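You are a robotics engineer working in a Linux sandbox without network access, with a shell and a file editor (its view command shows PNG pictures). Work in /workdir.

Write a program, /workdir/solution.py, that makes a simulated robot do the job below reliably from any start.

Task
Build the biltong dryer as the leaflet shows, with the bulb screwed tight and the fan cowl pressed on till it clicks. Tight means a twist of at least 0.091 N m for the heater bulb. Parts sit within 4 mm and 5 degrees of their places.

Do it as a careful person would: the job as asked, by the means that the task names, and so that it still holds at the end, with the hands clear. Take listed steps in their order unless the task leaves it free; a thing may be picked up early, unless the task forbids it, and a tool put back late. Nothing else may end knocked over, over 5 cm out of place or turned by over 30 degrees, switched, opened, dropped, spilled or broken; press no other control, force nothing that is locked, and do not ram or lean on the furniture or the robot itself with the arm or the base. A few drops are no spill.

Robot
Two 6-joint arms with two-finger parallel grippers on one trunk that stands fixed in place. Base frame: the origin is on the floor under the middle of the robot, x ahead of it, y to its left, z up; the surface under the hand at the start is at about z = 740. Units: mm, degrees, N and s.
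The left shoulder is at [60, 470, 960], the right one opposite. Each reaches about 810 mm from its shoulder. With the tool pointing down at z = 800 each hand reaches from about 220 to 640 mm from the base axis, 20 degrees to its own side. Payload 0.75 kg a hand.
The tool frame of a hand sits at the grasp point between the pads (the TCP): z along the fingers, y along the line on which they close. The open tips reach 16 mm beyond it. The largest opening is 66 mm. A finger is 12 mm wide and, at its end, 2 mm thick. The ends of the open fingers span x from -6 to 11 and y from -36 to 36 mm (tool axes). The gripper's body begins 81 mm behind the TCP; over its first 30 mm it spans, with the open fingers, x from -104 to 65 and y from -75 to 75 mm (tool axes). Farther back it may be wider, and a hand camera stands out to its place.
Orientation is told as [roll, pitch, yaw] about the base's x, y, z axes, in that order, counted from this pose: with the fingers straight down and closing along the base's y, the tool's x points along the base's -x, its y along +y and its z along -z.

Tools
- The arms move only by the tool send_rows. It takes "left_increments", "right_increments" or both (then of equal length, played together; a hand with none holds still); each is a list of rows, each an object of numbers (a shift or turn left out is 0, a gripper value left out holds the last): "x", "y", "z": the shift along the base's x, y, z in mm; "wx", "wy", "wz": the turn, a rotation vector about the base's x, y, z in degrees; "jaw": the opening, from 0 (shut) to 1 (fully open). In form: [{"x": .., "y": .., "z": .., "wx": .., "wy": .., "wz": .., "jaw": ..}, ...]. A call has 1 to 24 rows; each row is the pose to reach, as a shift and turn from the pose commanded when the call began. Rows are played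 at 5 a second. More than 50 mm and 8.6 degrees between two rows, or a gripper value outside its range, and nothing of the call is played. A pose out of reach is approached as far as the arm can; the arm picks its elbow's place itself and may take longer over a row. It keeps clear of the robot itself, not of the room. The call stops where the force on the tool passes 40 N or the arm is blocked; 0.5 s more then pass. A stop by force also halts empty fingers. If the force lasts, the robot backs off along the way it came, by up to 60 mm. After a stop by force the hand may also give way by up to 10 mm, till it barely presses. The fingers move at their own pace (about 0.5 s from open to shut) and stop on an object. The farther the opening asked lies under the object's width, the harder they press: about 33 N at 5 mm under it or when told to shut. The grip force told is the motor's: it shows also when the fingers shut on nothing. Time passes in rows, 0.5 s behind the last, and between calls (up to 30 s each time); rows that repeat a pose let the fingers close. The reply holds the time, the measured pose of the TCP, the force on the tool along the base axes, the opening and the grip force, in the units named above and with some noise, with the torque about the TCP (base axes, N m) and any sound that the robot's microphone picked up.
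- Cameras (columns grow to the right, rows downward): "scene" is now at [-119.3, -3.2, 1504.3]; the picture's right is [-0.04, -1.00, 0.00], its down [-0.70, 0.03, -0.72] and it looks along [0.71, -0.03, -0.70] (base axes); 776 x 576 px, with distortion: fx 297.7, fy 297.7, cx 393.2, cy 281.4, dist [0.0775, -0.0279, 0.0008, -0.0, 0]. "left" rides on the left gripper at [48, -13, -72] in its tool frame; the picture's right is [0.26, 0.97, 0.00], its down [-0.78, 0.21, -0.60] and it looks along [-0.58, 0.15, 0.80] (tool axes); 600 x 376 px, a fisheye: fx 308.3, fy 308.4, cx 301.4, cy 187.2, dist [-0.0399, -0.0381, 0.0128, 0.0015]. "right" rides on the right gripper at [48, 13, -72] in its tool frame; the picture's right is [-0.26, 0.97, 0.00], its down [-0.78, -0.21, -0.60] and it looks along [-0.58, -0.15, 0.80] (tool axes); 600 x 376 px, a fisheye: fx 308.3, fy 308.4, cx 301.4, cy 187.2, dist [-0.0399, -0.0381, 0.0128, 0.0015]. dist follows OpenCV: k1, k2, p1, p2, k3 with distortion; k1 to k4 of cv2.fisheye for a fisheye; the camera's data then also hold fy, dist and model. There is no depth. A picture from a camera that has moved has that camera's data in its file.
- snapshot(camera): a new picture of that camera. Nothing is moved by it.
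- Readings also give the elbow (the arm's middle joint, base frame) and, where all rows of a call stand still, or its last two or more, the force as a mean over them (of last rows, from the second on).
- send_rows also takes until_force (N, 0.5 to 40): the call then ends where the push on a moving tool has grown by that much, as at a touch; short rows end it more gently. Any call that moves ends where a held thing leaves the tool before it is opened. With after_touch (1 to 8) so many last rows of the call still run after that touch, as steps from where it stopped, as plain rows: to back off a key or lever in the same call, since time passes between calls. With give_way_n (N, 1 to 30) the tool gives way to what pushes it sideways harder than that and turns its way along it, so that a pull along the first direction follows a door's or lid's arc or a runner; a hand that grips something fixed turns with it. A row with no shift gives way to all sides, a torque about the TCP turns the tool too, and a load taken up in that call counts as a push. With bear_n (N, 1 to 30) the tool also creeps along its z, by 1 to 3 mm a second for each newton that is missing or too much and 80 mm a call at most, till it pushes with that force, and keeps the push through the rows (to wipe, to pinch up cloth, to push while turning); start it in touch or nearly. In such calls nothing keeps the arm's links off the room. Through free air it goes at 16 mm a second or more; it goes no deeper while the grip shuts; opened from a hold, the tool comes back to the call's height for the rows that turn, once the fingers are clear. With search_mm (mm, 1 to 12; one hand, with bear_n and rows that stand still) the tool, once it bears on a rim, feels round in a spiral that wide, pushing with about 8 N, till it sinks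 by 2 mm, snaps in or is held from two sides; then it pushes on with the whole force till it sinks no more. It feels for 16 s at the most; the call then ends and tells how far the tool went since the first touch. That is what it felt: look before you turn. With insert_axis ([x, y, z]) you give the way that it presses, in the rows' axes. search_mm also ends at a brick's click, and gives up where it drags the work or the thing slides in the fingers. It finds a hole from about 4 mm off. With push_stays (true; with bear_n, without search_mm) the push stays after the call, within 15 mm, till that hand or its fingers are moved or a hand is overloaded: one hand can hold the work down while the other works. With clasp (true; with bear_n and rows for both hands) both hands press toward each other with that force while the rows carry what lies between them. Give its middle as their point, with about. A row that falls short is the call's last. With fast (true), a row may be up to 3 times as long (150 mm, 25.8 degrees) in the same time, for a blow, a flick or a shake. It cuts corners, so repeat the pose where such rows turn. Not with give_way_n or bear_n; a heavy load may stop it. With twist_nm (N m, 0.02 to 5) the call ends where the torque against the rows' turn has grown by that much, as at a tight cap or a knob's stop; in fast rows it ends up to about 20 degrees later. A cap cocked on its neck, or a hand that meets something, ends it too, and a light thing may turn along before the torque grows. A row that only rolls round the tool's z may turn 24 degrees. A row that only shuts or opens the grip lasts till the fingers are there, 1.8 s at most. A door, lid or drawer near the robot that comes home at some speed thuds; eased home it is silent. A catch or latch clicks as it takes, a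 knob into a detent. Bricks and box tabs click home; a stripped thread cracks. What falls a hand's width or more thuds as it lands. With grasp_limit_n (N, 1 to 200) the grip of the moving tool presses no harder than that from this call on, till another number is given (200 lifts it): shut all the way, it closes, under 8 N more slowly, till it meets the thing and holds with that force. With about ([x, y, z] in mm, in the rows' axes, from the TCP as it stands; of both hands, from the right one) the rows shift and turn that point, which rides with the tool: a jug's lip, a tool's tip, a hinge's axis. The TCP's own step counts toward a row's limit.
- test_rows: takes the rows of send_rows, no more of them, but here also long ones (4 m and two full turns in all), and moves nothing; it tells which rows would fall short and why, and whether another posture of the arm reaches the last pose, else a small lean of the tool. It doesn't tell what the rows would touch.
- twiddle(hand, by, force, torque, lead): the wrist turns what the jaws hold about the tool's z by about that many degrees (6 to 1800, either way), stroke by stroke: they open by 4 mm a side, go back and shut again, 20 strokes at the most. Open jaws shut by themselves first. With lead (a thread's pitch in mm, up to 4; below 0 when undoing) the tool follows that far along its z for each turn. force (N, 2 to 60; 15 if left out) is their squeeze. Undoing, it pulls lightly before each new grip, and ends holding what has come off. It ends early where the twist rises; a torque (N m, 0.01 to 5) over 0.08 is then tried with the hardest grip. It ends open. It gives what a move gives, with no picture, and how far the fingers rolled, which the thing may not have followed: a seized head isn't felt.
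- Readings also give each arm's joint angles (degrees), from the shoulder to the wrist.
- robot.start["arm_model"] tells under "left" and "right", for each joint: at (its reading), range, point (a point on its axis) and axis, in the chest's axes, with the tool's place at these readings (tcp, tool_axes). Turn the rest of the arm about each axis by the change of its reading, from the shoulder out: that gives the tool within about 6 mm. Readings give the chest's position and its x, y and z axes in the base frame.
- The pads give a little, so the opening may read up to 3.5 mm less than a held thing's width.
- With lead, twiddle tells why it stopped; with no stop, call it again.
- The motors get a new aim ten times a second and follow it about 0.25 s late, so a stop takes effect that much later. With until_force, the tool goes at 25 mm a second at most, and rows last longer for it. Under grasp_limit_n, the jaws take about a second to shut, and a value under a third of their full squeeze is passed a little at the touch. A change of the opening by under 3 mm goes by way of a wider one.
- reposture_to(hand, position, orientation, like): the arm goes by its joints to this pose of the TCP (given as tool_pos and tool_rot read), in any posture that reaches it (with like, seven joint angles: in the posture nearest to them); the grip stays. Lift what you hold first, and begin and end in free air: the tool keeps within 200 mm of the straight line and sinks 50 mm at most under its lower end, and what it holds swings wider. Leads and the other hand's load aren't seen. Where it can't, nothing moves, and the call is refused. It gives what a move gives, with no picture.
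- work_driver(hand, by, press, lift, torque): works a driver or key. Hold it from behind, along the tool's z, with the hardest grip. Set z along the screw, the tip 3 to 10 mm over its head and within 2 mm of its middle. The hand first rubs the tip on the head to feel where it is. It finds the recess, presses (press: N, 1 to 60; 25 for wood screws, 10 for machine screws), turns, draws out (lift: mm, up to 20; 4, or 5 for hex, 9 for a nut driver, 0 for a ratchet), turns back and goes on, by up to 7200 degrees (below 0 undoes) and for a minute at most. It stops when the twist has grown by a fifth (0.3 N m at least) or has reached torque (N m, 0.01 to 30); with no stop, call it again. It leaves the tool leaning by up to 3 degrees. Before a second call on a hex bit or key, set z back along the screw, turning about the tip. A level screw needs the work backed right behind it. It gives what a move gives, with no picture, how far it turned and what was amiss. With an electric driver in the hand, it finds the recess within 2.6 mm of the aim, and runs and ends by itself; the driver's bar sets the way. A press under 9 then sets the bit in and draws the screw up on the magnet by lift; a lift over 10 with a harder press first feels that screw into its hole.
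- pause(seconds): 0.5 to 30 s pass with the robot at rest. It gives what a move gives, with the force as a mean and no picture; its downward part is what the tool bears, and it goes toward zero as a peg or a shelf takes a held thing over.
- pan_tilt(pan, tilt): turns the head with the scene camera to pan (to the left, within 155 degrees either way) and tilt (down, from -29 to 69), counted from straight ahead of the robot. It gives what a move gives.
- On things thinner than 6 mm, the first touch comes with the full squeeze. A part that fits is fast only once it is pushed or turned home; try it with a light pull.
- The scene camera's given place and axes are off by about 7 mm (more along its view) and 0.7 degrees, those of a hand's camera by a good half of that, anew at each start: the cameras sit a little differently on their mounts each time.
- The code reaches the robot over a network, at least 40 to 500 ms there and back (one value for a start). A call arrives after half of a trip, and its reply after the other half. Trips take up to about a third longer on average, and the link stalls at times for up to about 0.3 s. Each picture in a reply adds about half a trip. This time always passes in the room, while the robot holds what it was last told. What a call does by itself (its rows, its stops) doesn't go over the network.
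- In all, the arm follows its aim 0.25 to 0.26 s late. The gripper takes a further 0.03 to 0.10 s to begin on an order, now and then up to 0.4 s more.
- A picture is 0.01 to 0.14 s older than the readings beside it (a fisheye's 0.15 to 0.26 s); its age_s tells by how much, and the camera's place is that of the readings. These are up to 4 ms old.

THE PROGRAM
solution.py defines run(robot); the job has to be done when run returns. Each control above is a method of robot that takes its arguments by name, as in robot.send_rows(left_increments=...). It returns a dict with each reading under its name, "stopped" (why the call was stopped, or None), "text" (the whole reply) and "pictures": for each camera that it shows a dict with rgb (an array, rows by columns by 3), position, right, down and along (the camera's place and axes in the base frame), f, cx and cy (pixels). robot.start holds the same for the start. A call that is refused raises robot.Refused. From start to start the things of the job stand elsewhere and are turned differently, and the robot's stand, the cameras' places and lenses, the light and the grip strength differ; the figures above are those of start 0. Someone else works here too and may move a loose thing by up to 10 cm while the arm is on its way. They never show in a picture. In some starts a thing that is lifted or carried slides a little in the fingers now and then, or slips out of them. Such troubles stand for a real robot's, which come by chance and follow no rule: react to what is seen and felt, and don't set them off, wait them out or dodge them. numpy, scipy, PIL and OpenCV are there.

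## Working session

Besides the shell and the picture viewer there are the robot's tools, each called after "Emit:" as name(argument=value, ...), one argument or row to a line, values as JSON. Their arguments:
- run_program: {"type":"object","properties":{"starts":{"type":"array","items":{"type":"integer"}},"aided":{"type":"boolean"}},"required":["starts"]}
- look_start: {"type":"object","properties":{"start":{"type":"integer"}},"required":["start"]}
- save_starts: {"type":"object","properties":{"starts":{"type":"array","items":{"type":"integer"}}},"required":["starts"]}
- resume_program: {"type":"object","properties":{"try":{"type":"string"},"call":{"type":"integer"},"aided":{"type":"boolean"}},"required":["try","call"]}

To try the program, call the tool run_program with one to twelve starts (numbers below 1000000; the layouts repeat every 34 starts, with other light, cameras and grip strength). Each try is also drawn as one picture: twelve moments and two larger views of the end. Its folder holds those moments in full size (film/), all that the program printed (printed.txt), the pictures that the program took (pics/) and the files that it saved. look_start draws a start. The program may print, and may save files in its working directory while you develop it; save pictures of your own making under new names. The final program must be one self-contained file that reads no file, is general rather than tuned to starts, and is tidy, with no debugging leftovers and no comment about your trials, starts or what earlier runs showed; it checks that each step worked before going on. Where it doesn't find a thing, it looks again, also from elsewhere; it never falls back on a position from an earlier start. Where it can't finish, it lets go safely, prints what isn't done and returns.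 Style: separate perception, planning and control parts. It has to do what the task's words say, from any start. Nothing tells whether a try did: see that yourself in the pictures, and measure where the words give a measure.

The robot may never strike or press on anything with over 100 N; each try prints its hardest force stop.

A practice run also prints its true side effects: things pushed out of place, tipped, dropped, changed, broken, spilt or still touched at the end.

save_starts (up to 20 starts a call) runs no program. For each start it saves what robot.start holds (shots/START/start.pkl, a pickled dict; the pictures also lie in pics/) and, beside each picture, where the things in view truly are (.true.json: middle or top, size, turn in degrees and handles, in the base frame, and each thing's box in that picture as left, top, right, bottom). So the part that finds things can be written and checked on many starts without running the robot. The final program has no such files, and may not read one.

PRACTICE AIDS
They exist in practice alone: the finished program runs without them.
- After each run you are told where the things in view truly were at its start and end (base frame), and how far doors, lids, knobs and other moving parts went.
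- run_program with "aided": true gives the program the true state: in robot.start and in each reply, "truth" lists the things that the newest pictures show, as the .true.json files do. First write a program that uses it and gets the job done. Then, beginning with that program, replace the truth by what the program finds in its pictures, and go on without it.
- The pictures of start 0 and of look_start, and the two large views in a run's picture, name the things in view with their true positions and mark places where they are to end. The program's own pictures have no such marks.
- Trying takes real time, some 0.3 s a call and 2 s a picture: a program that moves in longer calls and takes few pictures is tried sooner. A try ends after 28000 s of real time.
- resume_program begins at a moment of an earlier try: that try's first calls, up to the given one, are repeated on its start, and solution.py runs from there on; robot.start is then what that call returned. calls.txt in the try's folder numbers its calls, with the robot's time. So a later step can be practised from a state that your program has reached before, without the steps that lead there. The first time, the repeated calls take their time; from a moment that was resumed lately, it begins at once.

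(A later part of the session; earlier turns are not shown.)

View /workdir/view/m1.png

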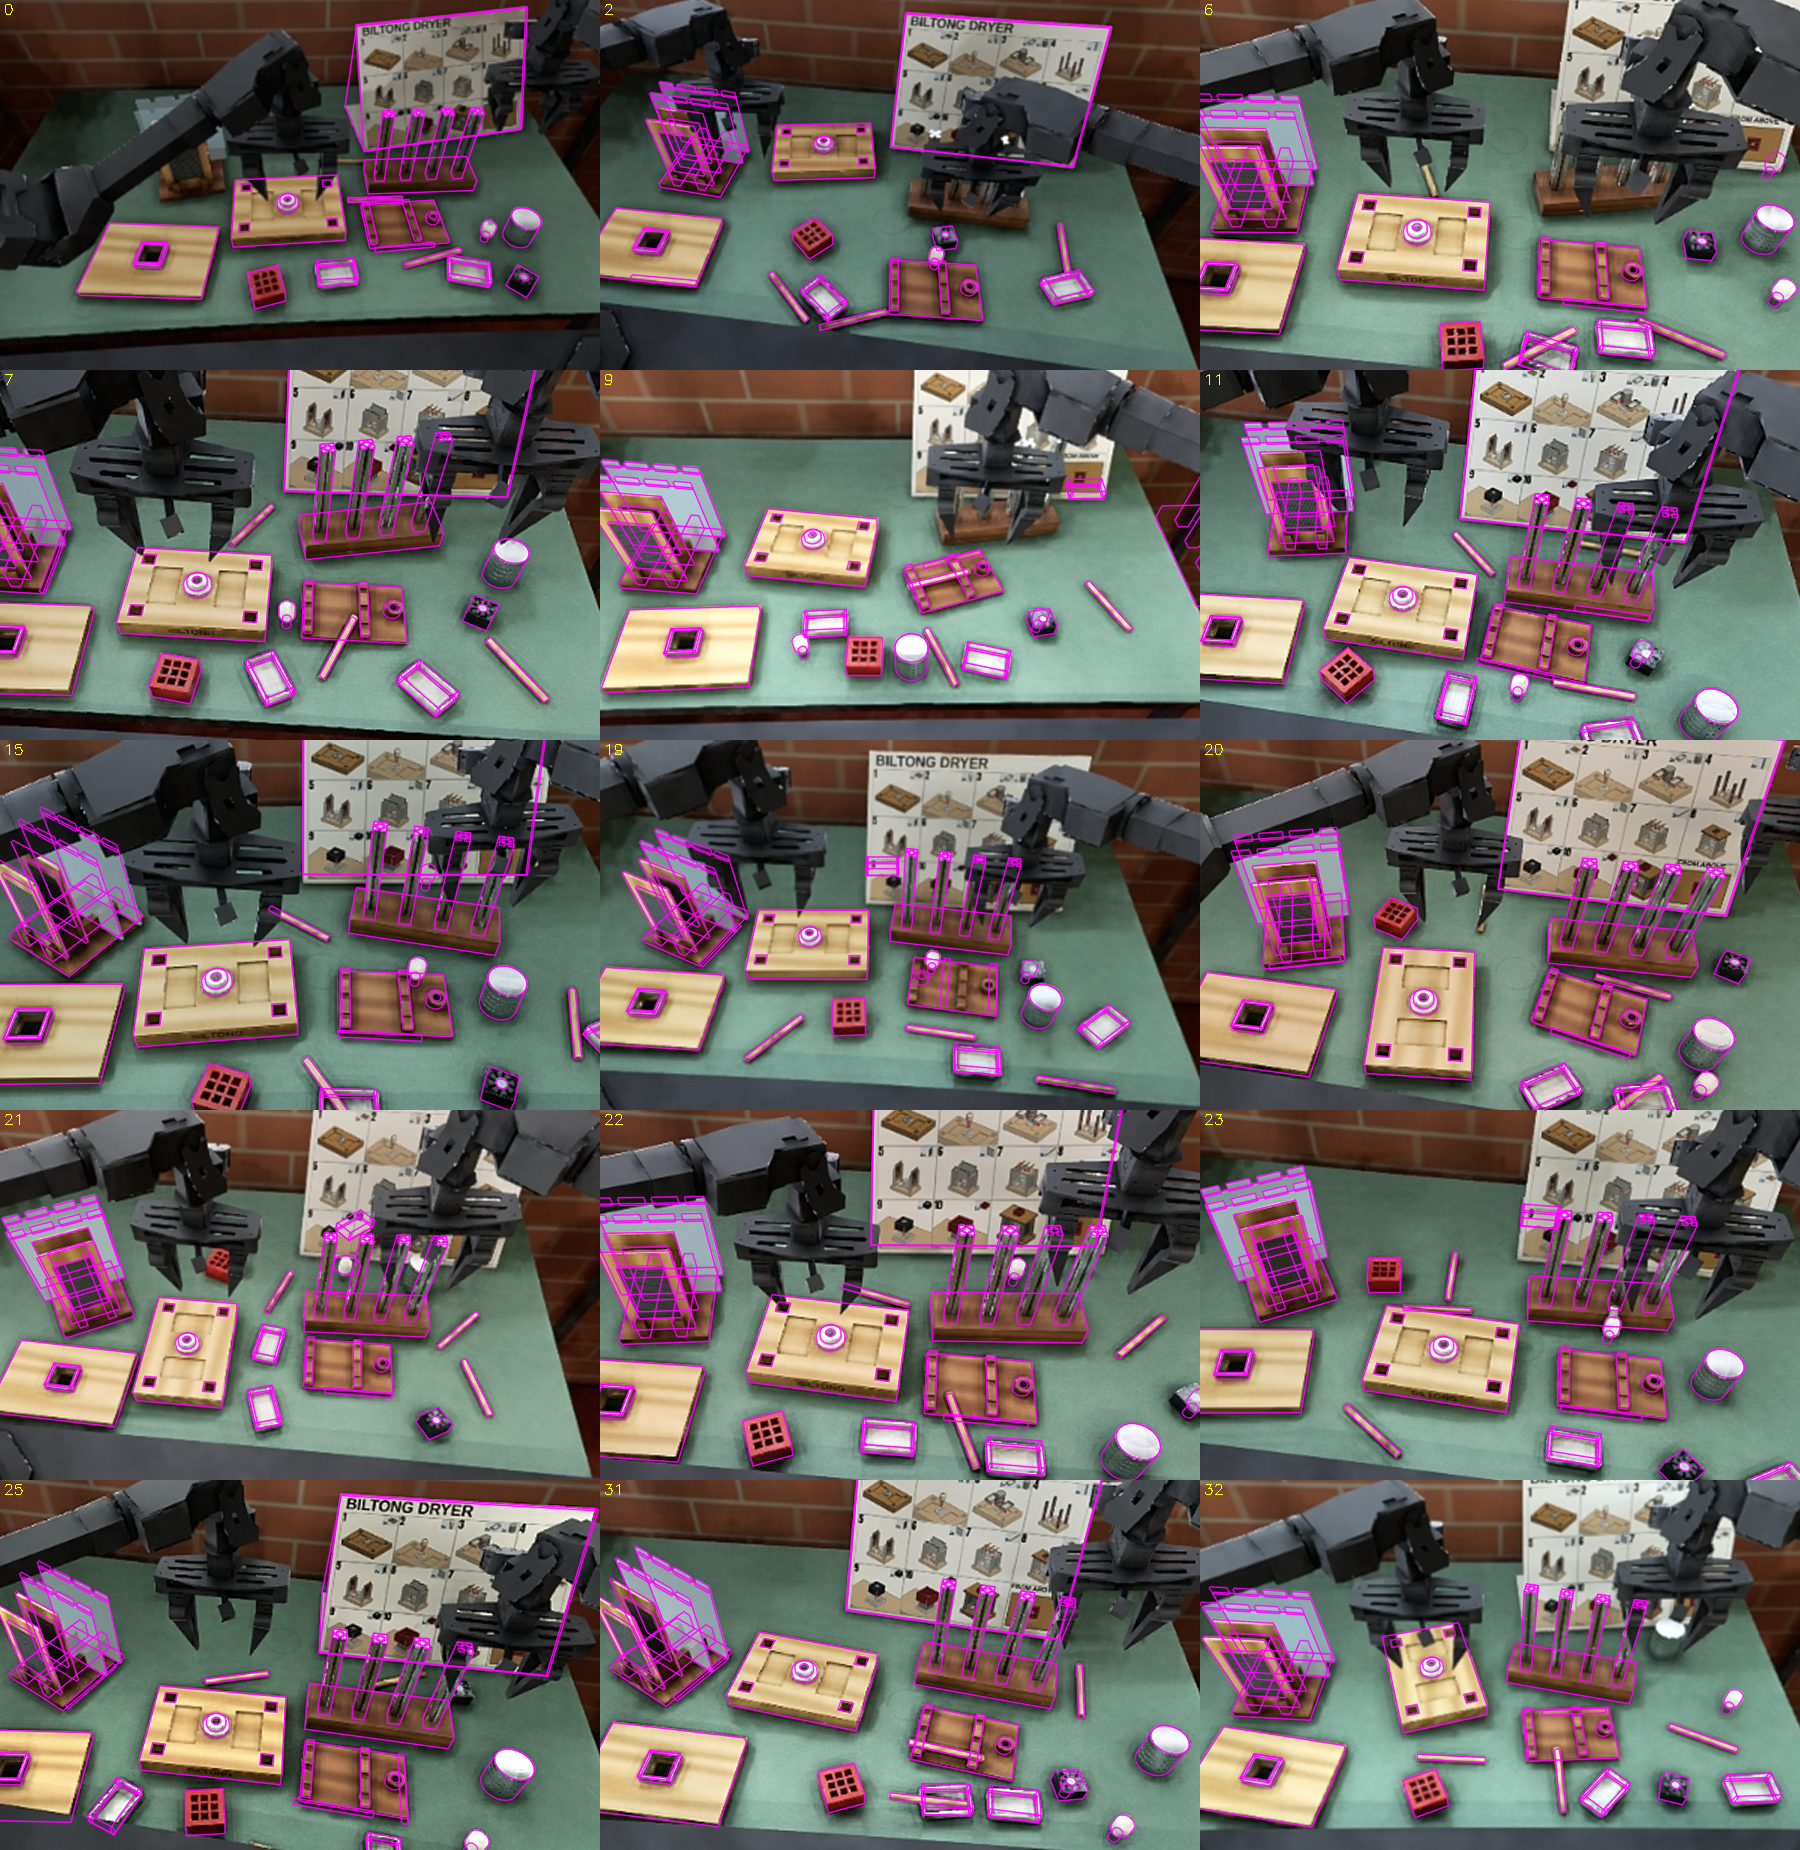

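```bash
cd /workdir; ls . src tools runs; wc -l src/*; cat src/1_geometry.py
```

```text
.:
pics
runs
shots
solution.py
src
start0
tools
view

runs:
003_start0
004_start25
005_start0
005_start6
005_start7
006_start0
007_start14
007_start19
007_start6
007_start7
008_start0
008_start6
008_start7

src:
1_geometry.py
2_kit.py
3_vision.py
4_finding.py

tools:
__pycache__
basic.py
build.py
efit.py
kin.py
meas.py
meas0.py
mont.py
old_kit.py
truth.py
  206 src/1_geometry.py
  157 src/2_kit.py
  298 src/3_vision.py
   78 src/4_finding.py
  739 total
"""Builds the biltong dryer with two soft arms and three cameras.

The file has six parts: geometry, the kit, perception, planning, control and the job.
Lengths are in mm and angles in degrees; a pose is a 4 x 4 matrix in the robot's base frame.
"""
import itertools

import cv2
import numpy as np
from numpy.linalg import inv, norm
from scipy.spatial import ConvexHull
from scipy.spatial.transform import Rotation

# ======================================================================================
# Geometry
# ======================================================================================

X, Y, Z = range(3)
HANDS = ("left", "right")
SIDE = {"left": 1, "right": -1}
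SHOULDER = {hand: np.array([60.0, 470.0 * SIDE[hand], 960.0]) for hand in HANDS}
UPPER_ARM, FOREARM, HAND_LENGTH, ELBOW_KINK = 305.86, 300.0, 199.76, 11.23
JOINT_LOW = np.array([-175.0, -104.0, 2.0, -175.0, -105.0, -175.0])
JOINT_HIGH = np.array([175.0, 70.0, 178.0, 175.0, 126.0, 175.0])
FINGERS_DOWN = np.diag([-1.0, 1.0, -1.0, 1.0])
TABLE_Z = 740.0


def move(x=0.0, y=0.0, z=0.0):
    """A pure shift; arrays give a stack of poses."""
    position = np.stack(np.broadcast_arrays(x, y, z), -1)
    pose = np.tile(np.eye(4), position.shape[:-1] + (1, 1))
    pose[..., :3, 3] = position
    return pose


def turn(axis, degrees):
    """A pure turn about X, Y or Z; an array gives a stack of poses."""
    angle = np.radians(degrees)
    pose = np.tile(np.eye(4), np.shape(angle) + (1, 1))
    i, j = (axis + 1) % 3, (axis + 2) % 3
    pose[..., i, i] = pose[..., j, j] = np.cos(angle)
    pose[..., j, i] = np.sin(angle)
    pose[..., i, j] = -np.sin(angle)
    return pose


def from_twist(twist):
    """The pose for a shift and a rotation vector."""
    pose = move(*twist[:3])
    pose[:3, :3] = cv2.Rodrigues(np.radians(twist[3:]))[0]
    return pose


def to_twist(pose):
    return np.r_[pose[:3, 3], Rotation.from_matrix(pose[:3, :3]).as_rotvec(degrees=True)]


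def difference(goal, start):
    """The shift and the turn, both in base axes, that lead from one pose to another."""
    return np.r_[goal[:3, 3] - start[:3, 3], to_twist(goal @ inv(start))[3:]]


def displaced(pose, twist):
    """The inverse of difference: the pose shifted, and turned about its own origin."""
    return move(*pose[:3, 3]) @ from_twist(np.asarray(twist, float)) @ move(*-pose[:3, 3]) @ pose


def apply(pose, points):
    """Points (n x 3) carried by a pose or by each of a stack of poses."""
    return points @ np.swapaxes(pose[..., :3, :3], -1, -2) + pose[..., None, :3, 3]


def unit(vectors):
    return vectors / np.maximum(norm(vectors, axis=-1, keepdims=True), 1e-12)


def bearing(vector):
    return np.degrees(np.arctan2(vector[..., 1], vector[..., 0]))


def wrap(degrees, period=360.0):
    return (degrees + period / 2) % period - period / 2


def lean(pose):
    """The angle between a pose's z axis and the vertical."""
    return np.degrees(np.arccos(np.clip(np.abs(pose[..., 2, 2]), 0, 1)))


def grid(*axes):
    """Every combination of the given values, one to a row."""
    return np.stack(np.meshgrid(*axes, indexing="ij"), -1).reshape(-1, len(axes)).astype(float)


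def link_poses(hand, joints):
    """Frames of the waist, upper arm, elbow, forearm, wrist and tool."""
    q = np.moveaxis(joints, -1, 0)
    sign = -SIDE[hand]
    waist = move(*SHOULDER[hand]) @ turn(Z, sign * q[0])
    upper = waist @ turn(Y, q[1] + ELBOW_KINK)
    elbow = upper @ move(z=UPPER_ARM) @ turn(Y, q[2] - ELBOW_KINK)
    fore = elbow @ turn(Z, sign * q[3])
    wrist = fore @ move(z=FOREARM) @ turn(Y, q[4])
    return waist, upper, elbow, fore, wrist, wrist @ turn(Z, sign * q[5]) @ move(z=HAND_LENGTH)


def tool_pose(hand, joints):
    return link_poses(hand, joints)[-1]


def joints_for(hand, pose):
    """Elbow-up joint angles for a tool pose or a stack of them; NaN where out of reach."""
    wrist = pose[..., :3, 3] - pose[..., :3, 2] * HAND_LENGTH - SHOULDER[hand]
    cosine = (np.sum(wrist ** 2, -1) - UPPER_ARM ** 2 - FOREARM ** 2) / (2 * UPPER_ARM * FOREARM)
    bend = np.arccos(np.where(np.abs(cosine) <= 1, cosine, np.nan))
    pitch = np.arctan2(norm(wrist[..., :2], axis=-1), wrist[..., 2])
    pitch = pitch - np.arctan2(FOREARM * np.sin(bend), UPPER_ARM + FOREARM * cosine)
    waist, pitch, bend = bearing(wrist), np.degrees(pitch), np.degrees(bend)
    rest = turn(Y, -pitch - bend) @ turn(Z, -waist) @ pose
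    roll = np.degrees(np.arctan2(rest[..., 1, 2], rest[..., 0, 2]))
    nod = np.degrees(np.arccos(np.clip(rest[..., 2, 2], -1, 1)))
    spin = np.degrees(np.arctan2(rest[..., 2, 1], -rest[..., 2, 0]))
    sign = -SIDE[hand]
    return np.stack([sign * waist, pitch - ELBOW_KINK, bend + ELBOW_KINK, sign * roll, nod, sign * spin], -1)


def screws(pose):
    """How points move, as a twist about the base's origin, for a unit step along and about each axis."""
    axes = pose[:3, :3]
    spin = np.radians(axes)
    return np.block([[axes, np.cross(pose[:3, 3], spin.T).T], [np.zeros((3, 3)), spin]])


def joint_screws(hand, joints):
    """The same for a step of one degree in each joint."""
    sign = -SIDE[hand]
    axes = ((5, sign), (4, 1), (4, 1), (5, sign), (4, 1), (5, sign))
    return np.stack([way * screws(pose)[:, axis] for pose, (axis, way) in zip(link_poses(hand, joints), axes)], 1)


class Solid:
    """A convex piece of one colour. Marks are only seen; they are too thin to be in the way."""

    def __init__(self, colour, corners, rounded=False):
        self.colour, self.corners = colour, np.asarray(corners, float)
        hull = ConvexHull(self.corners)
        self.planes, face = np.unique(hull.equations.round(4) + 0.0, axis=0, return_inverse=True)
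        joins = [(np.delete(hull.simplices[i], k), (face[i], face[j]))
                 for i, others in enumerate(hull.neighbors) for k, j in enumerate(others) if face[i] < face[j]]
        self.edges = self.corners[[ends for ends, _ in joins]]
        self.edge_faces = np.array([faces for _, faces in joins])
        low, high = self.corners.min(0), self.corners.max(0)
        self.middle, self.half = (low + high) / 2, (high - low) / 2
        self.rounding = self.half[0] if rounded else 0.0
        self.sloping = not rounded and np.abs(self.planes[:, :3]).max(1).min() < 0.99
        self.is_mark = self.half.min() < 0.2

    def outline(self, eye):
        """The edges that bound the solid as seen from the eye."""
        facing = (self.planes[:, :3] @ eye + self.planes[:, 3] > 0)[self.edge_faces]
        return self.edges[facing[:, 0] != facing[:, 1]]

    def depth(self, eye, rays):
        """How far each ray goes before it enters; infinite where it misses."""
        closing = self.planes[:, :3] @ rays.T + 1e-12
        reach = -(self.planes[:, :3] @ eye + self.planes[:, 3])[:, None] / closing
        enter = np.where(closing < 0, reach, 0).max(0)
        leave = np.where(closing > 0, reach, np.inf).min(0)
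        return np.where((enter > 0) & (enter < leave), enter, np.inf)

    def distance(self, points):
        """Signed distance to the solid; beyond a sloping edge it comes out a little short."""
        over = np.abs(points - self.middle) - self.half
        x, y, z = over[..., 0] + self.rounding, over[..., 1] + self.rounding, over[..., 2]
        flat = np.hypot(np.maximum(x, 0), np.maximum(y, 0)) + np.minimum(np.maximum(x, y), 0) - self.rounding
        gap = np.hypot(np.maximum(flat, 0), np.maximum(z, 0)) + np.minimum(np.maximum(flat, z), 0)
        return np.maximum(gap, (points @ self.planes[:, :3].T + self.planes[:, 3]).max(-1)) if self.sloping else gap

    def beads(self, largest):
        """Balls (x, y, z, radius) that fill the solid."""
        radius = min(self.half.min(), largest)
        spacing = max(radius, 14.0)
        points = grid(*[np.linspace(radius - half, half - radius, 1 + int(np.ceil(2 * (half - radius) / spacing - 0.1)))
                        for half in self.half])
        if self.rounding:
            points[:, :2] = unit(points[:, :2]) * np.abs(points[:, :2]).max(1, keepdims=True)
        return np.c_[points + self.middle, np.full(len(points), radius)]


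def box(colour, length, width, bottom, top, x=0.0, y=0.0):
    return Solid(colour, grid([x - length / 2, x + length / 2], [y - width / 2, y + width / 2], [bottom, top]))


def circle(radius, z, count=24):
    angle = np.arange(count) * 2 * np.pi / count
    return np.c_[radius * np.cos(angle), radius * np.sin(angle), np.full(count, z)]


def lathe(colour, *profile, x=0.0, y=0.0):
    """A round solid through the given (radius, height) pairs."""
    return Solid(colour, np.vstack([circle(radius, z) for radius, z in profile]) + [x, y, 0], rounded=True)


def drum(colour, radius, bottom, top, x=0.0, y=0.0):
    return lathe(colour, (radius, bottom), (radius, top), x=x, y=y)
```

```bash
cd /workdir; cat src/2_kit.py
```

```text
# ======================================================================================
# The kit, and the robot's own shape
# ======================================================================================

# Colours. DARK and BRIGHT go by lightness alone, METAL mirrors whatever is near, and the
# outline of an UNSEEN solid isn't looked for.
GREEN, WOOD, BROWN, RED, WHITE, BLACK, BLUE, DARK, BRIGHT, METAL, UNSEEN = range(11)
WIDEST_GAP = 66.2


class Kind:
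    """The shape of a thing, with its origin in the middle of its foot.

    period: the turn about z after which it looks the same; 0 if it is round.
    probes: (colour, weight, points) that tell it from other things in a picture.
    holds: (kind, pose) of the parts that come standing in it.
    """

    def __init__(self, name, period, solids, probes=(), holds=(), beads=None):
        self.name, self.period, self.solids, self.probes, self.holds = name, period, solids, probes, holds
        self.bulk = [solid for solid in solids if not solid.is_mark]
        corners = np.vstack([solid.corners for solid in solids])
        self.bounds = Solid(UNSEEN, grid(*zip(corners.min(0), corners.max(0))), rounded=not period)
        self.radius = norm(self.bounds.half)
        self.height = corners[:, 2].max()
        self.beads = np.vstack([solid.beads(8.0) for solid in self.bulk]) if beads is None else beads


class Thing:
    def __init__(self, kind, pose):
        self.kind, self.pose = kind, pose

    @property
    def middle(self):
        return apply(self.pose, self.kind.bounds.middle)[0]


def mark(colour, length, width, z, x=0.0, y=0.0):
    return box(colour, length, width, z - 0.05, z + 0.05, x, y)


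def round_mark(colour, radius, z):
    return drum(colour, radius, z - 0.05, z + 0.05)


def walls(colour, length, width, thickness, bottom, top):
    return [wall for s in (-0.5, 0.5) for wall in (
        box(colour, length, thickness, bottom, top, y=s * (width - thickness)),
        box(colour, thickness, width, bottom, top, x=s * (length - thickness)))]


def patch(length, width, z, count=5):
    return grid(np.linspace(-length, length, count) / 2, np.linspace(-width, width, count) / 2, [z])


def border(length, width, z, count=7):
    points = patch(length, width, z, count)
    return points[np.isclose(np.abs(points[:, :2]) * 2, [length, width]).any(1)]


def finger_beads():
    heights = np.array([16, 12, 8, 3, -3, -10, -19, -30, -44, -60])
    front, back, inner, outer = (np.interp(-heights, [-17, 20, 45, 70], sizes) for sizes in (
        (-2, -15, -24, -30), (9.5, 18, 29, 32), (0, 1, 6, 8), (2, 18, 27, 28)))
    return np.array([(x, (i + o) / 2, z, (o - i) / 2) for z, f, b, i, o in zip(heights, front, back, inner, outer)
                     for x in np.linspace(f + (o - i) / 2, b - (o - i) / 2, 3)])


DECK, HOLDER_TOP, LID_DECK, COLLAR_TOP, NOTCH_FLOOR = 30.3, 47.3, 16.0, 28.3, 154.0
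SOCKETS = grid([-90, 90], [-55, 55], [DECK])

BASE = Kind("base", 180,
            [box(WOOD, 229.6, 159.6, 0, DECK), drum(WHITE, 22.3, DECK, 39.4), drum(WHITE, 16.3, 39.4, HOLDER_TOP),
             round_mark(DARK, 7.5, HOLDER_TOP)] + [mark(DARK, 20.9, 20.9, z, x, y) for x, y, z in SOCKETS],
            [(WOOD, 0.5, border(214, 144, 30)), (WOOD, -0.4, border(250, 180, 30)), (DARK, 0.3, SOCKETS),
             (DARK, -0.3, border(214, 144, 30)), (WHITE, 0.2, circle(14, 42, 8))])
LID = Kind("lid", 180,
           [box(WOOD, 226, 156, 0, LID_DECK), box(UNSEEN, 49.8, 49.8, LID_DECK, COLLAR_TOP)]
           + walls(BRIGHT, 49.8, 49.8, 3.9, COLLAR_TOP - 0.05, COLLAR_TOP + 0.05),
           [(WOOD, 0.8, border(210, 140, 16)), (WOOD, -0.5, border(244, 174, 16)),
            (DARK, 0.2, patch(24, 24, 28, 3)), (DARK, -0.3, border(180, 110, 16, 3))])
BULB = Kind("bulb", 0,
            [drum(UNSEEN, 7, 0, 18), lathe(WHITE, (7.7, 18), (12.8, 27.4), (12.8, 46.4), (6, 53.7))],
            [(WHITE, 1.0, circle(7, 37, 8)), (WHITE, -1.0, circle(23, 37))])
DISH = Kind("dish", 180, walls(WHITE, 45.4, 74.4, 3, 0, 17.6) + [box(WHITE, 44, 73, 0, 3)],
            [(WHITE, 1.0, patch(38, 68, 17)), (WHITE, -1.0, border(58, 88, 17))])
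SHIELD = Kind("shield", 0,
              [drum(UNSEEN, 27, 0, 61), lathe(WHITE, (27.2, 60.8), (27.2, 61), (10, 65.5))],
              [(WHITE, 1.0, np.vstack([circle(21, 61, 16), circle(10, 61, 8)])), (WHITE, -1.0, circle(34, 61))])
POST = Kind("post", 90,
            [box(UNSEEN, 20, 20, 0, 190), mark(BRIGHT, 10.2, 10.2, 190)]
            + [mark(BRIGHT, 7.4, 7.4, 190, x, y) for x, y in grid([-6.25, 6.25], [-6.25, 6.25])],
            [(BRIGHT, 1.0, patch(12, 12, 190, 3)), (BRIGHT, -1.0, border(32, 32, 190, 5))])
MESH = Kind("mesh panel", 180, [box(WOOD, 97.7, 4, 0, 165.2), box(BLACK, 66, 4.1, 27.3, 137.6)])
PANE = Kind("notched pane", 180,
            [box(BLUE, 168, 4, 0, NOTCH_FLOOR)]
            + [box(BLUE, size, 4, NOTCH_FLOOR, 165.2, x) for x, size in ((-70, 28), (-25, 38), (25, 38), (70, 28))])
ROD = Kind("rod", 180, [Solid(WOOD, np.vstack([circle(4.75, -60.5, 16), circle(4.75, 60.5, 16)])[:, ::-1] + [0, 0, 5])],
           [(WOOD, 1.0, grid(np.linspace(-56, 56, 17), [0], [8])),
            (WOOD, -1.0, grid(np.linspace(-56, 56, 9), [-12, 12], [8])), (WOOD, -0.2, grid([-76, -68, 68, 76], [0], [8]))])
FAN = Kind("fan", 90, [box(BLACK, 38.6, 38.6, 0, 24.3), round_mark(WHITE, 7.3, 24.3)],
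           [(BLACK, 0.7, border(31, 31, 24, 5)), (BLACK, -0.7, border(56, 56, 24)), (WHITE, 0.3, patch(4, 4, 24, 2))])
COWL = Kind("cowl", 90, [box(RED, 57.7, 57.7, 0, 30)], [(RED, 1.0, patch(48, 48, 30)), (RED, -1.0, border(72, 72, 30))])

STAND = Kind("post stand", 180, [box(BROWN, 239.7, 78.6, 0, 32.2)],
             [(BROWN, 0.6, patch(224, 64, 32, 7)), (BROWN, -0.5, border(260, 100, 32)),
              (BRIGHT, 0.5, grid([-90, -30, 30, 90], [-3, 3], [200])),
              (BRIGHT, -0.5, grid([-110, -60, 0, 60, 110], [-20, 0, 20], [200]))],
             [(POST, move(x, 0, 10)) for x in (-90, -30, 30, 90)])
RACK = Kind("panel rack", 360, [box(BROWN, 140, 160, 0, 12.5)] + [box(UNSEEN, 15, 156, 12.5, 48, x) for x in (-29, 29)],
            [(WOOD, 0.25, grid(np.linspace(-42, 42, 5), [-60, -20], [168])),
             (WOOD, 0.25, grid([-41, 41], [-60], [60, 120])), (WOOD, -0.3, grid([-20, 0, 20], [-60], [60, 120])),
             (BLUE, 0.25, grid([-70, -25, 25, 70], [20, 60], [168])),
             (BROWN, 0.25, grid([-62, -50, 50, 62], [-74], [12])), (BROWN, -0.25, grid([-80, -40, 0, 40, 80], [-100], [12]))],
            [(kind, move(0, y, 13.5)) for kind, y in ((MESH, -60), (MESH, -20), (PANE, 20), (PANE, 60))])
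TRAY = Kind("tray", 360,
            [box(BROWN, 163.6, 111.2, 0, 8.3), drum(BROWN, 13, 8.3, 21, 62), drum(DARK, 7.5, 20.95, 21.05, 62)]
            + [box(BROWN, 12, 104, 8.3, 20, x) for x in (-73, 17)],
            [(BROWN, 0.9, patch(150, 98, 8, 7)), (BROWN, -0.9, border(180, 128, 8)),
             (DARK, 0.3, grid([62], [0], [21])), (DARK, -0.3, grid([-40], [-20, 20], [8]))])
LEAFLET = Kind("leaflet", 360,
               [Solid(WHITE, [(x, y + t, z) for x in (-210, 210) for y, z in ((0, 2), (141, 263)) for t in (0, 3)]),
                Solid(UNSEEN, [(x, y, z) for x in (-209, 209) for y, z in ((4, 0), (190, 0), (144, 260))])],
               [(WHITE, 0.5, grid(np.linspace(-203, 203, 12), [5], [11])),
                (WHITE, 0.5, grid(np.linspace(-203, 203, 12), [137], [256])),
                (WHITE, -0.5, np.vstack([grid(np.linspace(-220, 220, 8), [-18], [11]), grid([-220, 220], [5], [11])])),
                (WHITE, -0.5, np.vstack([grid(np.linspace(-220, 220, 8), [175], [256]), grid([-222, 222], [137], [256])]))])

PLATFORM = Thing(Kind("platform", 360, [box(UNSEEN, 580, 1210, 700, 835, -112)]), np.eye(4))
FINGER = Kind("finger", 360,
              [Solid(BLACK, [(-1.1, 0, 16.9), (8.9, 0, 16.9), (-0.1, 1.9, 16.9), (8.9, 1.9, 16.9),
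                             (-23.26, 6.12, -45), (-20.3, 18, -45), (16.3, 4, -20), (16.3, 17.9, -20)]),
               Solid(UNSEEN, np.vstack([grid([-10, 17], [5, 19], [-21]), grid([-18, 29], [7, 26], [-44]),
                                        grid([-30, 30], [9, 27], [-75])]))], beads=finger_beads())


def arm_piece(name, solids):
    return Kind(name, 360, solids, beads=np.vstack([solid.beads(40.0) * [1, 1, 1, 1.2] for solid in solids]))


PALM = arm_piece("palm", [box(UNSEEN, 80, 156, -105, -75), box(UNSEEN, 34, 56, -100, -68, 48),
                          box(UNSEEN, 90, 62, -138, -95, -85), box(UNSEEN, 70, 70, -235, -105)])
LOWER_LINK = arm_piece("forearm", [box(UNSEEN, 66, 66, -30, FOREARM)])
UPPER_LINK = arm_piece("upper arm", [box(UNSEEN, 80, 80, 0, UPPER_ARM + 20, -15)])


def hand_pieces(tool, gap):
    """Both fingers and the palm, as things."""
    mirror = np.diag([1.0, -1.0, 1.0, 1.0])
    return [Thing(FINGER, tool @ move(y=gap / 2)), Thing(FINGER, tool @ mirror @ move(y=gap / 2)), Thing(PALM, tool)]


def arm_pieces(hand, joints, gap):
    _, upper, _, fore, _, tool = link_poses(hand, joints)
    return hand_pieces(tool, gap) + [Thing(LOWER_LINK, fore), Thing(UPPER_LINK, upper)]
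```

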